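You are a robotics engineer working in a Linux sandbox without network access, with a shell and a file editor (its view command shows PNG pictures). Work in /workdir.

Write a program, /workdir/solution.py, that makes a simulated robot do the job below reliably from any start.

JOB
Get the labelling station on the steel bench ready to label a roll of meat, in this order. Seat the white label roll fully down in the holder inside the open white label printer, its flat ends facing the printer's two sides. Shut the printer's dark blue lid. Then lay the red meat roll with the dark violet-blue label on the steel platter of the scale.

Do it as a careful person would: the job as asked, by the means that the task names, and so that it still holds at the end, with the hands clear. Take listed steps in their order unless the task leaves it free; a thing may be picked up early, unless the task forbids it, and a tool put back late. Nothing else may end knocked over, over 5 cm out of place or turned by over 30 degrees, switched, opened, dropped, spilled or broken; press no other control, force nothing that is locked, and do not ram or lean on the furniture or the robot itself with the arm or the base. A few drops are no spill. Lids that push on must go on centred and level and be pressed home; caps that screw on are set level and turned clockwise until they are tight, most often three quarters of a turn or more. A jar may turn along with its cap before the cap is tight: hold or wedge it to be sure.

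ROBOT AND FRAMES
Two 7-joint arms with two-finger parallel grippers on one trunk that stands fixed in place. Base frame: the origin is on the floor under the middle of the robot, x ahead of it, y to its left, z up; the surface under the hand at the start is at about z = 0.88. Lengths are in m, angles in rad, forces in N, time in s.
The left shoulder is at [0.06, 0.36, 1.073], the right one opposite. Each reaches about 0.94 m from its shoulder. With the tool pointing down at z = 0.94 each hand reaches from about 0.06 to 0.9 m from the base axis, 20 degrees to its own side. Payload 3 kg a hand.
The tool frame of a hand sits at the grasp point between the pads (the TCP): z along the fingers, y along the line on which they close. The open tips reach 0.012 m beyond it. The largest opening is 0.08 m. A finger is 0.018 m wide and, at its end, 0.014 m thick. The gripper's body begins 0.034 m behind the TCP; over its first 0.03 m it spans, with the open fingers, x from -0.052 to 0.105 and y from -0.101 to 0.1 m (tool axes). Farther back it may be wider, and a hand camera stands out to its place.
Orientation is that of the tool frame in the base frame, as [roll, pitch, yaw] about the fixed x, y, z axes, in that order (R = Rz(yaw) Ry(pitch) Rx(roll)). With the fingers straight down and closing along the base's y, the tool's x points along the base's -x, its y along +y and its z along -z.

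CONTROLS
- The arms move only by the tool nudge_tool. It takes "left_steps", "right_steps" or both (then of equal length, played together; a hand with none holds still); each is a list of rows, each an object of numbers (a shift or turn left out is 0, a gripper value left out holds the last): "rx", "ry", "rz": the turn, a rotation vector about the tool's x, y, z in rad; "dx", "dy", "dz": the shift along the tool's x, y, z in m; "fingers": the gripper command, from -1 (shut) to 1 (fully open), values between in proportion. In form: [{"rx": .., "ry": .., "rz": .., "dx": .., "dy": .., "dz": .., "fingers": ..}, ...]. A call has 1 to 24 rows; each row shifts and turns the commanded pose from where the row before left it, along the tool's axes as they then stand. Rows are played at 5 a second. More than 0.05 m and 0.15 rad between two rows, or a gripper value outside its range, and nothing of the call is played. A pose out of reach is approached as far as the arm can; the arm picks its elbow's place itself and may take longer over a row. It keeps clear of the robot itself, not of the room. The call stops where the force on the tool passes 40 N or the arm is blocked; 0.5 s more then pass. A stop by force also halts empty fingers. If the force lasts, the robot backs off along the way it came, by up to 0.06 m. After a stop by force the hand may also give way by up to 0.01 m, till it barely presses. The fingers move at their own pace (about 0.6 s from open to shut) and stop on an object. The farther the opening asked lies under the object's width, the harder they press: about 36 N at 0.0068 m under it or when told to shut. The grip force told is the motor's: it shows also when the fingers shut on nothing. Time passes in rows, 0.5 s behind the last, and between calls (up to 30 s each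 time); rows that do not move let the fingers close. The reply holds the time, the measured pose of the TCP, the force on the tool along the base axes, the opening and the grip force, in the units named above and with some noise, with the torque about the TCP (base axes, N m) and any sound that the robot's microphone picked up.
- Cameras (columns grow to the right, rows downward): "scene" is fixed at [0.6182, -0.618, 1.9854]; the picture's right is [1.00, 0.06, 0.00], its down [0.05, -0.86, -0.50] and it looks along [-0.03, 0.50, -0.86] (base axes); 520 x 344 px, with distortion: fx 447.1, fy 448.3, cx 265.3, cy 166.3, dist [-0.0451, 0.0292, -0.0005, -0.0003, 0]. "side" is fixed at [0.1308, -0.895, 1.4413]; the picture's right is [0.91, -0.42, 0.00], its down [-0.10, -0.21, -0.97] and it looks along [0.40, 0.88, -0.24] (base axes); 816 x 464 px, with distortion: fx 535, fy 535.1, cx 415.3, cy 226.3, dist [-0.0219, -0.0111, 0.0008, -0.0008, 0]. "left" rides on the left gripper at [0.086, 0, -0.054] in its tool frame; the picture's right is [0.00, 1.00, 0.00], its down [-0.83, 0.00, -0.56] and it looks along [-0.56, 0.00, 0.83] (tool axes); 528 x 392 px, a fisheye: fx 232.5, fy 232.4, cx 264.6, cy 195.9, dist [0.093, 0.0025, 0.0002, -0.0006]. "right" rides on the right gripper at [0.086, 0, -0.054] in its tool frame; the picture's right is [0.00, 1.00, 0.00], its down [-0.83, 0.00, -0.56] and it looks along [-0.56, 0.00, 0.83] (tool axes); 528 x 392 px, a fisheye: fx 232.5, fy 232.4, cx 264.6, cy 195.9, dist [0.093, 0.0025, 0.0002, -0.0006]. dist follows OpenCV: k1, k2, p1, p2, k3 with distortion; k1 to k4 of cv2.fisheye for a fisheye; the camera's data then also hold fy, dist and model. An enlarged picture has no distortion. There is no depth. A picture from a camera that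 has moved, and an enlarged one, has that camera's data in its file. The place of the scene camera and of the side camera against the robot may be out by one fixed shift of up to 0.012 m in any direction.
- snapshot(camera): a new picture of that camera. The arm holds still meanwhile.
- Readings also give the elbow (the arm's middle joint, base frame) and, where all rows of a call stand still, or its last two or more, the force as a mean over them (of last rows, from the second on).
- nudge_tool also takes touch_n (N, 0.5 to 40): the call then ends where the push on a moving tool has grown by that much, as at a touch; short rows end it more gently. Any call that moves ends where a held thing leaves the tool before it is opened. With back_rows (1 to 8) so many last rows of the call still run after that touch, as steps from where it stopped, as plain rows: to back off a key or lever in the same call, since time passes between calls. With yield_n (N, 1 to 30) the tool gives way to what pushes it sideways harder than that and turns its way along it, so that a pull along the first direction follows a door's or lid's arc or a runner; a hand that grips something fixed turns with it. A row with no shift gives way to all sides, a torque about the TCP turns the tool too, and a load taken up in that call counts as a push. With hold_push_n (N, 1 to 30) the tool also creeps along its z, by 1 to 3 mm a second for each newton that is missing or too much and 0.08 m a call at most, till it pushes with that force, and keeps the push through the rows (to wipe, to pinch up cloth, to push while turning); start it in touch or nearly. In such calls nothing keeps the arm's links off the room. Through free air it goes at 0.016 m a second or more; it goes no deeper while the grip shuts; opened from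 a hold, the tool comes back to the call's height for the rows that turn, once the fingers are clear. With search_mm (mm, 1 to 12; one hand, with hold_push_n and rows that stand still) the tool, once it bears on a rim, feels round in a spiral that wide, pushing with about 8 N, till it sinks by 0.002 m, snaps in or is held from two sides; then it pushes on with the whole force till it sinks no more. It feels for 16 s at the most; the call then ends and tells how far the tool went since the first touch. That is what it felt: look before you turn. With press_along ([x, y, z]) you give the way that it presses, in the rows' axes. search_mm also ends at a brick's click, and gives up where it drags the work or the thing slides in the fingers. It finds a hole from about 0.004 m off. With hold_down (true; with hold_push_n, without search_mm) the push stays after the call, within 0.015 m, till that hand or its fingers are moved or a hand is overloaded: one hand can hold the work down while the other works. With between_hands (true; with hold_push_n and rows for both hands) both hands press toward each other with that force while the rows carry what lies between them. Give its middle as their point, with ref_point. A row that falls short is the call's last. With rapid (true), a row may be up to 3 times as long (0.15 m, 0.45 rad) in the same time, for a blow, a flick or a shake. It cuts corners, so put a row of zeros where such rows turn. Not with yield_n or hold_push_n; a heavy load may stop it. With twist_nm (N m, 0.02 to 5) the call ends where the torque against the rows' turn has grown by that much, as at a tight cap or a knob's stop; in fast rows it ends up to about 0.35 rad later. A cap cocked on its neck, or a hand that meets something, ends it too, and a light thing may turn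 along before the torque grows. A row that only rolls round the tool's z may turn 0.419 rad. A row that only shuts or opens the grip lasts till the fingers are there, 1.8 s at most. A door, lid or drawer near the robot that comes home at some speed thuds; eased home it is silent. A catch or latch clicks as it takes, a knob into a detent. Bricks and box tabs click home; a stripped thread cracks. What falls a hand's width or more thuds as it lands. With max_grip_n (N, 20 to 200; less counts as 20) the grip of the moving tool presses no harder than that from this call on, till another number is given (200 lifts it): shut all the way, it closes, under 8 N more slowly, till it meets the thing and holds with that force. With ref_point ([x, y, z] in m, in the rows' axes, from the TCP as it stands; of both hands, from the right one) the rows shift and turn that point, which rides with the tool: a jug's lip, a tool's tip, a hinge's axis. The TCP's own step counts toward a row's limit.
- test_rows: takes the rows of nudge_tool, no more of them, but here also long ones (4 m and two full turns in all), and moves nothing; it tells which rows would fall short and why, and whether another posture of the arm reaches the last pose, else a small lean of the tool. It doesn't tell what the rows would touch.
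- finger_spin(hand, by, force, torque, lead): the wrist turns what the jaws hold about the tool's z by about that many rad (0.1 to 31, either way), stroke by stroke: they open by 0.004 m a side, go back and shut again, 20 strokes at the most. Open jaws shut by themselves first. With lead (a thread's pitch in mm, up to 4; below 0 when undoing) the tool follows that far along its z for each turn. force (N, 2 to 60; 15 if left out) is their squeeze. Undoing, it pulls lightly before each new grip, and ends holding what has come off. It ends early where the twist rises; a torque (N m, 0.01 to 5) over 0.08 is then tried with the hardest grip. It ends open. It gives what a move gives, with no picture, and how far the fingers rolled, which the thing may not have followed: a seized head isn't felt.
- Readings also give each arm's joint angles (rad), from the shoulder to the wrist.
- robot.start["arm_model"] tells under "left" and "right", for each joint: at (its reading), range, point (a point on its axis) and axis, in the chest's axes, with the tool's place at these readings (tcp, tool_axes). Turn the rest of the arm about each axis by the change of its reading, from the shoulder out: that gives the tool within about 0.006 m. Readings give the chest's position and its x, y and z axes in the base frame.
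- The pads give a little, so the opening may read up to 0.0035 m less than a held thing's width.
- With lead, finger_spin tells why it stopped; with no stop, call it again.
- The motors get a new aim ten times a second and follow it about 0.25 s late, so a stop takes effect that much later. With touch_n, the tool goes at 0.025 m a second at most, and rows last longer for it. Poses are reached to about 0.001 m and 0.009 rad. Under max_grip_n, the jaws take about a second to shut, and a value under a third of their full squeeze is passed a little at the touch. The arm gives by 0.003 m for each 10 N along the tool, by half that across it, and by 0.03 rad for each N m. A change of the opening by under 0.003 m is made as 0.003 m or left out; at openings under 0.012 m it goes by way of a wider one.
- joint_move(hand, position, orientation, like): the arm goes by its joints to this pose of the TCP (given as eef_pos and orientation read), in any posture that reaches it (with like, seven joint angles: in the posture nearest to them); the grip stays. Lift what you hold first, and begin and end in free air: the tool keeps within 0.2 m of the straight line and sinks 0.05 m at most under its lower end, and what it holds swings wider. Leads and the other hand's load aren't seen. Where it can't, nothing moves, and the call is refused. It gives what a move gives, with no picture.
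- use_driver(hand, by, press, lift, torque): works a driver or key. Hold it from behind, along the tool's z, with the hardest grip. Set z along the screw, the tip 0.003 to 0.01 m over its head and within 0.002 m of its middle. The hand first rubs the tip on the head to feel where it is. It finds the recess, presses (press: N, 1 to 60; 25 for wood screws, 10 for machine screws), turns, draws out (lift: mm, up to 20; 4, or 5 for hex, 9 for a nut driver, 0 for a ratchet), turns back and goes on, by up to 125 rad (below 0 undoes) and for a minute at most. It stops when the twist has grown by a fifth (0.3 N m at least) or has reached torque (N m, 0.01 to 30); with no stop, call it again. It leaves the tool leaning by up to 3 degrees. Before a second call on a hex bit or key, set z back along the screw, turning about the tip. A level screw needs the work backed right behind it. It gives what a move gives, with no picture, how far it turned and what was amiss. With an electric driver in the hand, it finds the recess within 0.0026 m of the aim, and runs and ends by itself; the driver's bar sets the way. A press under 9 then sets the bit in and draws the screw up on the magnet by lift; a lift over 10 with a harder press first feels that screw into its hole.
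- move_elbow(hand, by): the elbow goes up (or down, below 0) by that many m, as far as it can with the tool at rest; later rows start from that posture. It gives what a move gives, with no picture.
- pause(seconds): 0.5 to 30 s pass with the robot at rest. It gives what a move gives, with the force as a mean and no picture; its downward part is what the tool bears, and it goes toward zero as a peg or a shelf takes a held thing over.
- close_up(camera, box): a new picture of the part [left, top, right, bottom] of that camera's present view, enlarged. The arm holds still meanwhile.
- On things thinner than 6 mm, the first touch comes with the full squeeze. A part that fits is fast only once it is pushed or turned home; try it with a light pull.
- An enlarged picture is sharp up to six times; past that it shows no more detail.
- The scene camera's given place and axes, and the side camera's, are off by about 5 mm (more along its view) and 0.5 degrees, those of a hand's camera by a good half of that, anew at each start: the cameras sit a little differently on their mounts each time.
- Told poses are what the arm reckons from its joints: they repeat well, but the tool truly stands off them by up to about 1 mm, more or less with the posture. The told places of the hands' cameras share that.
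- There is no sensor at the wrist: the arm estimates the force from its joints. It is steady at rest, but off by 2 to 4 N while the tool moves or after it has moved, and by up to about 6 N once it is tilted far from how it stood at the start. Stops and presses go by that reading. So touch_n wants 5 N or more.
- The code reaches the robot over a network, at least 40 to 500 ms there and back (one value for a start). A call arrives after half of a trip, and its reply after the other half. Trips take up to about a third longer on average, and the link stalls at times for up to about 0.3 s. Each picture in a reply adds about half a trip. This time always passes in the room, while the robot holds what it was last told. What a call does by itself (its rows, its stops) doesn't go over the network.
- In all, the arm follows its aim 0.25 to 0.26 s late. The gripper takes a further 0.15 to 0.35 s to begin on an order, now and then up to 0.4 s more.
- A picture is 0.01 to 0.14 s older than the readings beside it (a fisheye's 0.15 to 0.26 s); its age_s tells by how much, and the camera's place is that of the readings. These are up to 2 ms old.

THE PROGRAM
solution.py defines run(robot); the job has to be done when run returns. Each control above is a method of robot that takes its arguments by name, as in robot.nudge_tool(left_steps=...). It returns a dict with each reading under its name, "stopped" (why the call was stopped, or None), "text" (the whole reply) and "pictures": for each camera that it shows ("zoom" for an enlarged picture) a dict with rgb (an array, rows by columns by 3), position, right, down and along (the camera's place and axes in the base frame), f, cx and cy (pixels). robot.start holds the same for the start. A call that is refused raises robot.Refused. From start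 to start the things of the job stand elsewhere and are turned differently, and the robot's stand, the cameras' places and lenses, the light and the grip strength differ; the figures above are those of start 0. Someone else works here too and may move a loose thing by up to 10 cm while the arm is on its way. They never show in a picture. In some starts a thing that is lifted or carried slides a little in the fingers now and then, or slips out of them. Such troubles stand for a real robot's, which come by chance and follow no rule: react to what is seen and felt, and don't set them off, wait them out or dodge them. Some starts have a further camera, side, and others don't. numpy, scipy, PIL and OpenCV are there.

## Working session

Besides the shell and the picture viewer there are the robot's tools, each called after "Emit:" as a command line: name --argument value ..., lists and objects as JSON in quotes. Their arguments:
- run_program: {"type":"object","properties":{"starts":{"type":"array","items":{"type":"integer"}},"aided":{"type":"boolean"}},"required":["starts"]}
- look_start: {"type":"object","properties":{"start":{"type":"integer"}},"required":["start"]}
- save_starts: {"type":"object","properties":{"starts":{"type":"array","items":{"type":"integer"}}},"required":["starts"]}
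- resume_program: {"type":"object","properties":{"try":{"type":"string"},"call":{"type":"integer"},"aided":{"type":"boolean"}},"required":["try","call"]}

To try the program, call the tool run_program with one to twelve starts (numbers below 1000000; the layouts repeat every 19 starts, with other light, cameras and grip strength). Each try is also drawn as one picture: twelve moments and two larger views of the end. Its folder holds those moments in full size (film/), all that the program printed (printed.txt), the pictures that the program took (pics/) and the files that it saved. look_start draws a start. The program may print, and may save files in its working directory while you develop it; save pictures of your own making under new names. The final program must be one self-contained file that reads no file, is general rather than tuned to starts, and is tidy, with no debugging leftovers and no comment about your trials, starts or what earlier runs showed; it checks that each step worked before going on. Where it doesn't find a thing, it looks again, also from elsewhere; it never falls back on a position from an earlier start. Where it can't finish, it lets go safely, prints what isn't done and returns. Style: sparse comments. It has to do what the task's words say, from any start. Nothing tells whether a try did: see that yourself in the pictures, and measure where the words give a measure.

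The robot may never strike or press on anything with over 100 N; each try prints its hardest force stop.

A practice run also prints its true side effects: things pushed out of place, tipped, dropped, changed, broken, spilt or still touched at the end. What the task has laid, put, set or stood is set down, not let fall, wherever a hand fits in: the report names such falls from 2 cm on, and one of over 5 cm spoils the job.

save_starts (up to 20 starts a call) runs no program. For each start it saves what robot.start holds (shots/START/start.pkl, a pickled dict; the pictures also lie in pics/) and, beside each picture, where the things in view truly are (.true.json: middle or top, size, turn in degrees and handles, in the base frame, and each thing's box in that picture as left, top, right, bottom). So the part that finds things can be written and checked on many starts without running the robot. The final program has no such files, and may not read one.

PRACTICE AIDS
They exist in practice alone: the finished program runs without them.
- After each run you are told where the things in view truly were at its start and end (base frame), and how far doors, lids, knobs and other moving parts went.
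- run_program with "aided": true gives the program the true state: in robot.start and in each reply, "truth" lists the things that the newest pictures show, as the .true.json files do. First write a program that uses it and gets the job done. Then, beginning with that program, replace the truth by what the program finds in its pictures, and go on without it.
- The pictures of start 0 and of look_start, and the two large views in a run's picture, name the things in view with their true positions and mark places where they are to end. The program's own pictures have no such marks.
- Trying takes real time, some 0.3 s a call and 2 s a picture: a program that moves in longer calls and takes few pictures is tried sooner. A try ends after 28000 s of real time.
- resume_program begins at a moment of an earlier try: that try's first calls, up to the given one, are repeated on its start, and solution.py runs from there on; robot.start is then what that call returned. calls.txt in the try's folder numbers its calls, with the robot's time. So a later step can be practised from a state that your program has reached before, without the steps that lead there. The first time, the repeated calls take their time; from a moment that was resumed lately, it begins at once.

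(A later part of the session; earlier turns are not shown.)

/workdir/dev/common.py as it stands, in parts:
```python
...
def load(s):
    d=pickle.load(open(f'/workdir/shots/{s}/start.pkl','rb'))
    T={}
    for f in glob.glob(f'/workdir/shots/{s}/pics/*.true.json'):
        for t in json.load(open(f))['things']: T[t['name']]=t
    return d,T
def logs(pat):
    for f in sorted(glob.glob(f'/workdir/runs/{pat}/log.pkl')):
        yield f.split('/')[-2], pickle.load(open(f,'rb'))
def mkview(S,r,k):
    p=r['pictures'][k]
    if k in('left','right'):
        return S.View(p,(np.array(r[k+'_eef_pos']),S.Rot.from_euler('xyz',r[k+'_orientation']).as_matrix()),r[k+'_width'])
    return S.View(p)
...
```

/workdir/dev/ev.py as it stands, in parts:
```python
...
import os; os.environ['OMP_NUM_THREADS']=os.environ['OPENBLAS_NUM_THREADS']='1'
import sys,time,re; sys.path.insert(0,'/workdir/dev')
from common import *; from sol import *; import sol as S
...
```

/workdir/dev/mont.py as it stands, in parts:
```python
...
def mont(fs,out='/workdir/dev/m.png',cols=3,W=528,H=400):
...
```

Emit:
run_program --starts '[39,40,48]' --aided true

```text
start 39: the program ran to its end; ended at 321 s after 196 calls; force stops 1, the hardest at 40 N; side effects: none; picture: runs/013_start39/film.png
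truly, at the start (base frame, m): label roll middle [0.299, -0.142, 0.923], turned 165.0 degrees; label bay top [0.567, -0.178, 0.911], turned -110.0 degrees; printer lid middle [0.695, -0.225, 1.131], turned to 105.0 degrees (shut 0.0, open 105.0); one-pound ground sirloin roll middle [0.389, 0.263, 0.911], turned -176.0 degrees; scale platter top [0.816, 0.171, 0.98], turned -90.0 degrees; lid release middle [0.429, -0.209, 0.997], turned to -0.0 degrees (shut 0.0, open 14.0)
truly, at the end (base frame, m): label roll middle [0.566, -0.178, 0.955], turned 69.0 degrees; printer lid middle [0.544, -0.17, 1.007], turned to 0.1 degrees (shut 0.0, open 105.0); one-pound ground sirloin roll middle [0.826, 0.168, 1.011], turned 89.0 degrees; scale platter top [0.816, 0.171, 0.98], turned -90.0 degrees; steak key middle [0.567, 0.196, 0.931], slid to -0.0 (shut 0.0, open 0.002); chuck key middle [0.567, 0.251, 0.931], slid to -0.0 (shut 0.0, open 0.002); tare key middle [0.567, 0.141, 0.931], slid to -0.0 (shut 0.0, open 0.002); beef key middle [0.567, 0.306, 0.931], slid to -0.0 (shut 0.0, open 0.002); sale key middle [0.567, 0.086, 0.931], slid to -0.0 (shut 0.0, open 0.002); label scale middle [0.75, 0.169, 0.93], turned -90.0 degrees; print key middle [0.567, 0.031, 0.931], slid to -0.0 (shut 0.0, open 0.002); scanner key middle [0.6, 0.427, 0.911], slid to -0.0 (shut 0.0, open 0.002); bottle cap middle [0.65, -0.62, 1.054], turned -90.0 degrees; date scanner middle [0.62, 0.43, 0.896], turned -82.0 degrees; thermometer key middle [0.598, 0.532, 0.913], slid to -0.0 (shut 0.0, open 0.002)
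truly, parts that move: printer lid turns from 0 (shut) to 105 (open) degrees: 105 at the start, 0.1 to 105 on the way, 0.1 at the end; lid release turns from 0 (shut) to 14 (open) degrees: -0 at the start, -0 to 5.1 on the way, -0 at the end; beef key slides from 0 (shut) to 2 (open) mm: -0 at the start, -0 to -0 on the way, -0 at the end; chuck key slides from 0 (shut) to 2 (open) mm: -0 at the start, -0 to -0 on the way, -0 at the end; steak key slides from 0 (shut) to 2 (open) mm: -0 at the start, -0 to -0 on the way, -0 at the end; tare key slides from 0 (shut) to 2 (open) mm: -0 at the start, -0 to -0 on the way, -0 at the end; print key slides from 0 (shut) to 2 (open) mm: -0 at the start, -0 to -0 on the way, -0 at the end; sale key slides from 0 (shut) to 2 (open) mm: -0 at the start, -0 to -0 on the way, -0 at the end
42 heard thud
FAULT drop labe [ 0.299 -0.141  1.105]
  -> [0.298, -0.142, 0.924] 165.0 0
the label roll slipped out of the fingers
  labe 3 [ 0.299 -0.143  2.91 ] 0.27 [0.3  0.35 0.16] [ 1. -1.  2.]
  labe 3 [ 0.299 -0.149  2.83 ] 0.41 [0.1  0.81 0.4 ] [ 1. -7. -3.]
76 right hand out of reach, approached as far as the arm can row 4 (row 4: the arm is stretched; short by 0.022 m and 0.0 rad)
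  labe 3 [ 0.296 -0.144  2.88 ] 0.28 [0.19 0.27 0.39] [-2. -2.  0.]
116 stop stopped in row 11 (right hand): the force on the tool passed its limit at 40 N (the readings are from after the stop); the commanded pose is now the measured on [ 0.454 -0.138  1.026]
148 heard thud
FAULT drop meat [0.391 0.265 1.052]
  -> [0.392, 0.265, 0.911] -175.0 0
the meat roll slipped out of the fingers
all done

start 40: the program ran to its end; ended at 783 s after 489 calls; force stops 1, the hardest at 40 N; side effects: key tare was pressed out of turn; key sale was pressed out of turn; top navy roll was dropped, not set down; one-pound ground sirloin roll was let fall 14 cm into its place; picture: runs/013_start40/film.png
truly, at the start (base frame, m): label roll middle [0.301, -0.014, 0.923], turned 126.0 degrees; label bay top [0.567, -0.128, 0.911], turned -110.0 degrees; printer lid middle [0.695, -0.175, 1.131], turned to 105.0 degrees (shut 0.0, open 105.0); one-pound ground sirloin roll middle [0.301, 0.136, 0.911], turned 88.0 degrees; scale platter top [0.816, 0.221, 0.98], turned -90.0 degrees; lid release middle [0.429, -0.159, 0.997], turned to -0.0 degrees (shut 0.0, open 14.0)
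truly, at the end (base frame, m): label roll middle [0.566, -0.128, 0.955], turned -110.0 degrees; printer lid middle [0.544, -0.12, 1.007], turned to 0.1 degrees (shut 0.0, open 105.0); one-pound ground sirloin roll middle [0.507, 0.16, 0.912], turned 88.0 degrees; scale platter top [0.816, 0.221, 0.98], turned -90.0 degrees; sale key middle [0.567, 0.136, 0.931], slid to -0.0 (shut 0.0, open 0.002); tare key middle [0.567, 0.191, 0.931], slid to -0.0 (shut 0.0, open 0.002); bottle cap middle [0.65, -0.57, 1.054], turned -90.0 degrees; print key middle [0.567, 0.081, 0.931], slid to -0.0 (shut 0.0, open 0.002); steak key middle [0.567, 0.246, 0.931], slid to -0.0 (shut 0.0, open 0.002); chuck key middle [0.567, 0.301, 0.931], slid to -0.0 (shut 0.0, open 0.002); beef key middle [0.567, 0.356, 0.931], slid to -0.0 (shut 0.0, open 0.002); lid release middle [0.429, -0.159, 0.997], turned to -0.0 degrees (shut 0.0, open 14.0)
truly, parts that move: printer lid turns from 0 (shut) to 105 (open) degrees: 105 at the start, 0.1 to 105 on the way, 0.1 at the end; lid release turns from 0 (shut) to 14 (open) degrees: -0 at the start, -0 to 5.2 on the way, -0 at the end; chuck key slides from 0 (shut) to 2 (open) mm: -0 at the start, -0 to -0 on the way, -0 at the end; steak key slides from 0 (shut) to 2 (open) mm: -0 at the start, -0 to -0 on the way, -0 at the end; beef key slides from 0 (shut) to 2 (open) mm: -0 at the start, -0 to -0 on the way, -0 at the end; tare key slides from 0 (shut) to 2 (open) mm: -0 at the start, -0 to 1.5 on the way, -0 at the end; sale key slides from 0 (shut) to 2 (open) mm: -0 at the start, -0 to 2 on the way, -0 at the end; lid spring pin slides from -1 (shut) to 7 (open) mm: 7 at the start, 0.3 to 7 on the way, 0.3 at the end
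2 0.155 1.531] 0.25 [0.25] [-5. -5. -0.]
  meat 1 [0.506 0.158 1.571] 0.27 [0.27] [-1. -2.  2.]
  meat 3 [0.499 0.157 1.617] 0.32 [0.22 0.41 0.36] [-8. -3.  5.]
  meat 3 [0.496 0.161 1.543] 0.35 [0.25 0.41 0.39] [-11.   1.   0.]
  meat 3 [0.507 0.157 1.551] 0.33 [0.32 0.29 0.37] [-0. -3.  1.]
grip left [ 3.14 -0.3   0.  ]
215 stop stopped in row 2 (left hand): the force on the tool passed its limit at 40 N (the readings are from after the stop); the commanded pose is now the measured one [0.501 0.163 0.922]
215 heard click, click
  meat 3 [0.499 0.157 1.617] 0.30 [0.23 0.35 0.33] [-8. -3.  5.]
  meat 3 [0.5   0.157 1.611] 0.32 [0.22 0.39 0.37] [-7. -3.  4.]
  meat 3 [0.496 0.161 1.533] 0.36 [0.27 0.41 0.4 ] [-11.   1.  -0.]
  meat 3 [0.507 0.158 1.561] 0.32 [0.27 0.35 0.35] [ 0. -2.  1.]
grip left [ 3.14 -0.3   0.  ]
265 heard click, click
  meat 3 [0.495 0.161 1.523] 0.31 [0.24 0.35 0.36] [-12.   1.  -1.]
  meat 3 [0.496 0.162 1.531] 0.36 [0.27 0.42 0.39] [-11.   2.  -0.]
  meat 3 [0.507 0.158 1.561] 0.33 [0.32 0.32 0.35] [ 0. -2.  1.]
grip left [ 3.14 -0.3   0.  ]
  meat 2 [0.502 0.165 1.561] 0.49 [0.43 0.55] [-5.  5.  1.]
306 heard click, click
  meat 3 [0.498 0.157 1.613] 0.30 [0.24 0.37 0.3 ] [-9. -3.  4.]
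  meat 3 [0.499 0.158 1.617] 0.32 [0.2  0.42 0.36] [-8. -2.  5.]
  meat 3 [0.496 0.161 1.513] 0.36 [0.28 0.42 0.37] [-11.   1.  -1.]
  meat 3 [0.507 0.159 1.561] 0.34 [0.31 0.35 0.37] [ 0. -1.  1.]
grip left [ 3.14 -0.3   0.  ]
  meat 2 [0.5   0.163 1.533] 0.50 [0.44 0.55] [-7.  3. -0.]
  meat 3 [0.499 0.158 1.609] 0.32 [0.22 0.4  0.36] [-8. -2.  4.]
  meat 3 [0.496 0.161 1.541] 0.35 [0.27 0.4  0.39] [-11.   1.   0.]
  meat 3 [0.507 0.158 1.551] 0.34 [0.27 0.36 0.4 ] [-0. -2.  1.]
grip left [ 3.14 -0.3   0.  ]
  meat 3 [0.494 0.16  1.553] 0.31 [0.21 0.36 0.37] [-13.   0.   1.]
  meat 3 [0.499 0.158 1.617] 0.32 [0.22 0.4  0.35] [-8. -2.  5.]
  meat 3 [0.507 0.162 1.501] 0.35 [0.24 0.39 0.44] [-0.  2. -2.]
  meat 3 [0.507 0.157 1.551] 0.33 [0.23 0.37 0.38] [-0. -3.  1.]
grip left [ 3.14 -0.3   0.12]
  meat 2 [0.502 0.164 1.541] 0.46 [0.37 0.55] [-5.  4.  0.]
  meat 2 [0.504 0.163 1.551] 0.50 [0.54 0.45] [-3.  3.  1.]
  meat 3 [0.5   0.158 1.607] 0.34 [0.19 0.42 0.43] [-7. -2.  4.]
  meat 3 [0.496 0.16  1.541] 0.35 [0.29 0.38 0.38] [-11.  -0.   0.]
  meat 3 [0.507 0.158 1.561] 0.31 [0.26 0.35 0.31] [ 0. -2.  1.]
grip left [ 3.14 -0.3   0.  ]
488 heard click, click
the meat roll could not be laid on the platter; not done: lay the meat roll on the scale

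start 48: the program ran to its end; ended at 432 s after 258 calls; force stops 0; side effects: top navy roll on the floor; top navy roll was dropped, not set down; picture: runs/013_start48/film.png
truly, at the start (base frame, m): label roll middle [0.518, 0.031, 0.923], turned -3.0 degrees; label bay top [0.617, -0.178, 0.911], turned -110.0 degrees; printer lid middle [0.745, -0.225, 1.131], turned to 105.0 degrees (shut 0.0, open 105.0); one-pound ground sirloin roll middle [0.492, 0.252, 0.911], turned -70.0 degrees; scale platter top [0.866, 0.171, 0.98], turned -90.0 degrees; lid release middle [0.479, -0.209, 0.997], turned to -0.0 degrees (shut 0.0, open 14.0); lid spring pin middle [0.511, -0.188, 1.001], slid to 0.007 (shut -0.001, open 0.007)
truly, at the end (base frame, m): label roll middle [0.616, -0.178, 0.956], turned -110.0 degrees; printer lid middle [0.594, -0.17, 1.007], turned to 0.1 degrees (shut 0.0, open 105.0); one-pound ground sirloin roll middle [-0.045, 0.508, 0.031], turned 131.0 degrees; scale platter top [0.866, 0.171, 0.98], turned -90.0 degrees; lid spring pin middle [0.511, -0.188, 0.994], slid to 0.0003 (shut -0.001, open 0.007); lid release middle [0.479, -0.209, 0.997], turned to -0.0 degrees (shut 0.0, open 14.0); bottle cap middle [0.7, -0.62, 1.054], turned -90.0 degrees; print key middle [0.617, 0.031, 0.931], slid to -0.0 (shut 0.0, open 0.002); sale key middle [0.617, 0.086, 0.931], slid to -0.0 (shut 0.0, open 0.002); tare key middle [0.617, 0.141, 0.931], slid to -0.0 (shut 0.0, open 0.002); steak key middle [0.617, 0.196, 0.931], slid to -0.0 (shut 0.0, open 0.002)
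truly, parts that move: printer lid turns from 0 (shut) to 105 (open) degrees: 105 at the start, 0 to 105 on the way, 0.1 at the end; lid release turns from 0 (shut) to 14 (open) degrees: -0 at the start, -0 to 5.1 on the way, -0 at the end; lid spring pin slides from -1 (shut) to 7 (open) mm: 7 at the start, 0 to 7 on the way, 0.3 at the end; beef key slides from 0 (shut) to 2 (open) mm: -0 at the start, -0 to -0 on the way, -0 at the end; chuck key slides from 0 (shut) to 2 (open) mm: -0 at the start, -0 to -0 on the way, -0 at the end; print key slides from 0 (shut) to 2 (open) mm: -0 at the start, -0 to -0 on the way, -0 at the end; sale key slides from 0 (shut) to 2 (open) mm: -0 at the start, -0 to -0 on the way, -0 at the end; tare key slides from 0 (shut) to 2 (open) mm: -0 at the start, -0 to -0 on the way, -0 at the end
FAULT well
grip right [ 0.   -0.25  0.  ]
  labe 2 [0.518 0.032 3.058] 0.47 [0.49 0.46] [-0.  1. -2.]
grip right [ 0.   -0.25  0.  ]
  labe 2 [ 0.516  0.01  -0.066] 0.47 [0.62 0.33] [0. 2. 0.]
  labe 2 [ 0.516  0.009 -0.086] 0.38 [0.67 0.13] [ 0.  1. -1.]
215 heard click, click, click
216 heard thud
FAULT drop meat [0.685 0.216 1.052]
  -> [-0.045, 0.508, 0.031] 131.0 0
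the meat roll slipped out of the fingers
  meat 1 [0.702 0.455 1.771] 0.21 [0.21] [747. -53. -30.]
  meat 1 [0.701 0.454 1.764] 0.21 [0.21] [746. -54. -30.]
  meat 3 [0.636 0.137 1.631] 0.10 [0.14 0.1  0.06] [ 681. -371.  -38.]
  meat 3 [0.639 0.413 0.06 ] 0.14 [0.14 0.22 0.07] [684. -95.  52.]
  meat 3 [0.646 0.414 0.082] 0.14 [0.09 0.25 0.11] [691. -94.  54.]
the meat roll was not found; not done: lay the meat roll on the scale
```

```bash
cd /workdir && ls runs/013_start48/pics | tr '\n' ' '; cat > dev/lp.py <<'EOF'
import sys; sys.path.insert(0,'/workdir/dev')
from common import *; from mont import mont
n=sys.argv[1]; a,b=int(sys.argv[2]),int(sys.argv[3]); ims=[]
for _,log in logs(n):
    for tag,r in log[1:]:
        if a<=tag<=b:
            im=list(r['pictures'].values())[0]['rgb'][:,:,::-1].copy(); cv2.putText(im,str(tag),(3,20),0,0.7,(0,0,255),2); ims.append(im)
mont(ims[:12],cols=4,W=420,H=330)
EOF
python3 dev/lp.py 013_start48 29 150
```

```text
000_left.json 000_left.png 000_right.json 000_right.png 000_scene.json 000_scene.png 000_side.json 000_side.png 003_left.json 003_left.png 007_right.json 007_right.png 012_right.json 012_right.png 016_right.json 016_right.png 020_right.json 020_right.png 023_right.json 023_right.png 027_right.json 027_right.png 031_right.json 031_right.png 034_right.json 034_right.png 039_right.json 039_right.png 041_zoom.json 041_zoom.png 044_right.json 044_right.png 045_zoom.json 045_zoom.png 061_right.json 061_right.png 076_right.json 076_right.png 091_right.json 091_right.png 105_right.json 105_right.png 119_right.json 119_right.png 144_right.json 144_right.png 148_right.json 148_right.png 151_right.json 151_right.png 154_right.json 154_right.png 158_right.json 158_right.png 161_right.json 161_right.png 164_right.json 164_right.png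 168_right.json 168_right.png 171_right.json 171_right.png 176_right.json 176_right.png 177_zoom.json 177_zoom.png 180_right.json 180_right.png 181_zoom.json 181_zoom.png 195_right.json 195_right.png 207_right.json 207_right.png 220_right.json 220_right.png 225_left.json 225_left.png 228_left.json 228_left.png 231_left.json 231_left.png 235_left.json 235_left.png 239_left.json 239_left.png 240_zoom.json 240_zoom.png 243_left.json 243_left.png 244_zoom.json 244_zoom.png 257_scene.json 257_scene.png 265_left.json 265_left.png 269_left.json 269_left.png 272_left.json 272_left.png 275_left.json 275_left.png 278_left.json 278_left.png 283_right.json 283_right.png 286_right.json 286_right.png 289_right.json 289_right.png 294_left.json 294_left.png 297_left.json 297_left.png 300_left.json 300_left.png 
```

View /workdir/dev/m.png

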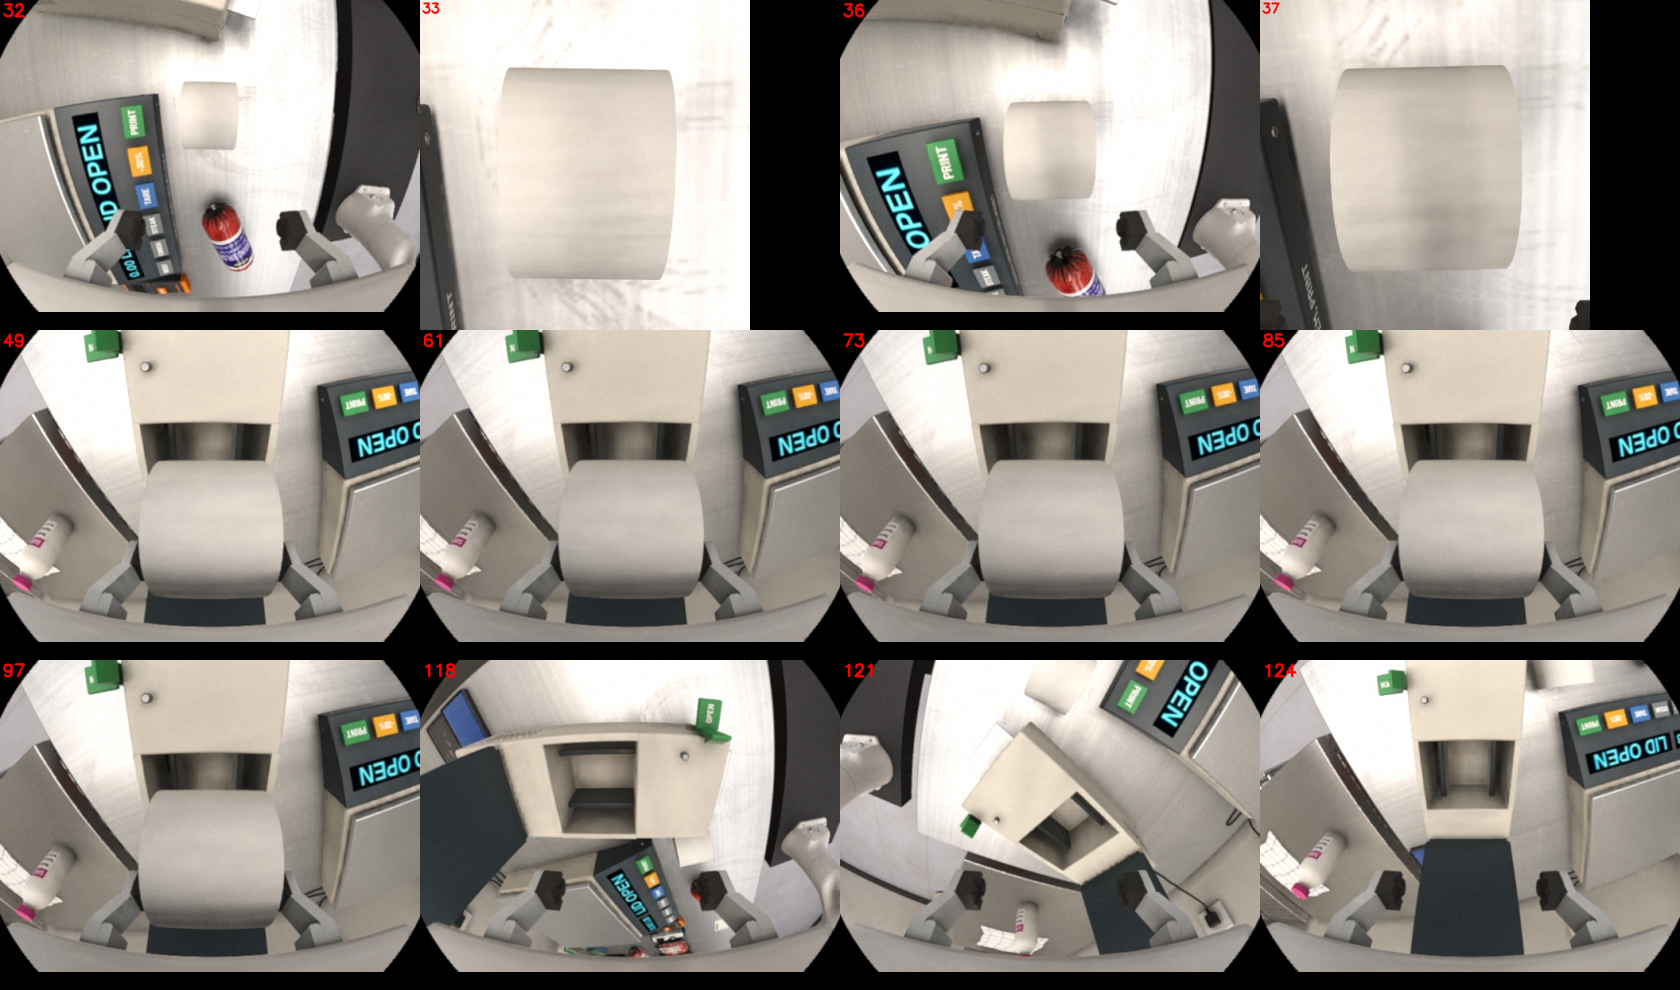

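```bash
cd /workdir && python3 dev/lp.py 013_start40 160 215; head -c 1500 runs/013_start40/printed.txt; python3 - <<'EOF'
import sys; sys.path.insert(0,'/workdir/dev')
from common import *
d,T=load(2)
for k,t in T.items():
    if any(w in k for w in ('scale','key','sirloin')): print(k,{a:b for a,b in t.items() if a not in('name','box')})
EOF
```

```text
  labe 2 [ 0.301 -0.012  2.216] 0.48 [0.35 0.62] [0. 2. 1.]
  labe 2 [ 0.298 -0.015  2.193] 0.39 [0.53 0.27] [-3. -1. -0.]
FAULT drop labe [ 0.432 -0.072  1.104]
  -> [0.329, 0.025, 0.923] 5.0 156
the label roll slipped out of the fingers
  labe 3 [0.33  0.025 0.09 ] 0.41 [0.58 0.41 0.26] [1. 0. 0.]
  labe 3 [0.326 0.018 0.09 ] 0.38 [0.26 0.57 0.33] [-3. -7.  0.]
86 right hand out of reach, approached as far as the arm can row 4 (row 4: the arm is stretched; short by 0.022 m and 0.0 rad)
  labe 3 [ 0.441 -0.441  1.561] 0.29 [0.36 0.26 0.26] [ 112. -466.   84.]
161 heard thud
FAULT drop meat [0.458 0.167 1.052]
  -> [0.507, 0.16, 0.912] 88.0 118
the meat roll slipped out of the fingers
  meat 1 [0.502 0.155 1.531] 0.25 [0.25] [-5. -5. -0.]
  meat 1 [0.506 0.158 1.571] 0.27 [0.27] [-1. -2.  2.]
  meat 3 [0.499 0.157 1.617] 0.32 [0.22 0.41 0.36] [-8. -3.  5.]
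  meat 3 [0.496 0.161 1.543] 0.35 [0.25 0.41 0.39] [-11.   1.   0.]
  meat 3 [0.507 0.157 1.551] 0.33 [0.32 0.29 0.37] [-0. -3.  1.]
grip left [ 3.14 -0.3   0.  ]
215 stop stopped in row 2 (left hand): the force on the tool passed its limit at 40 N (the readings are from after the stop); the commanded pose is now the measured one [0.501 0.163 0.922]
215 heard click, click
  meat 3 [0.499 0.157 1.617] 0.30 [0.23 0.35 0.33] [-8. -3.  5.]
  meat 3 [0.5   0.157 1.611] 0.32 [0.22 0.39 0.37] [-7. -3.  4.]
  meat 3 [0.496 0.161 1.533] 0.36 [0.27 0.41 0.4 ] [-11.   1.  -0.]
  meat 3 [0.507 0.158 1.561] 0.32 [0.27 0.35 0.35] [ 0. -2one-pound ground sirloin roll {'centre': [0.301, 0.136, 0.911], 'size': [0.166, 0.063, 0.062], 'yaw': 88.0, 'tilt': 0, 'foot_top_z': [0.88, 0.941]}
scale platter {'top': [0.816, 0.221, 0.98], 'size': [0.33, 0.28], 'yaw': -90.0}
```

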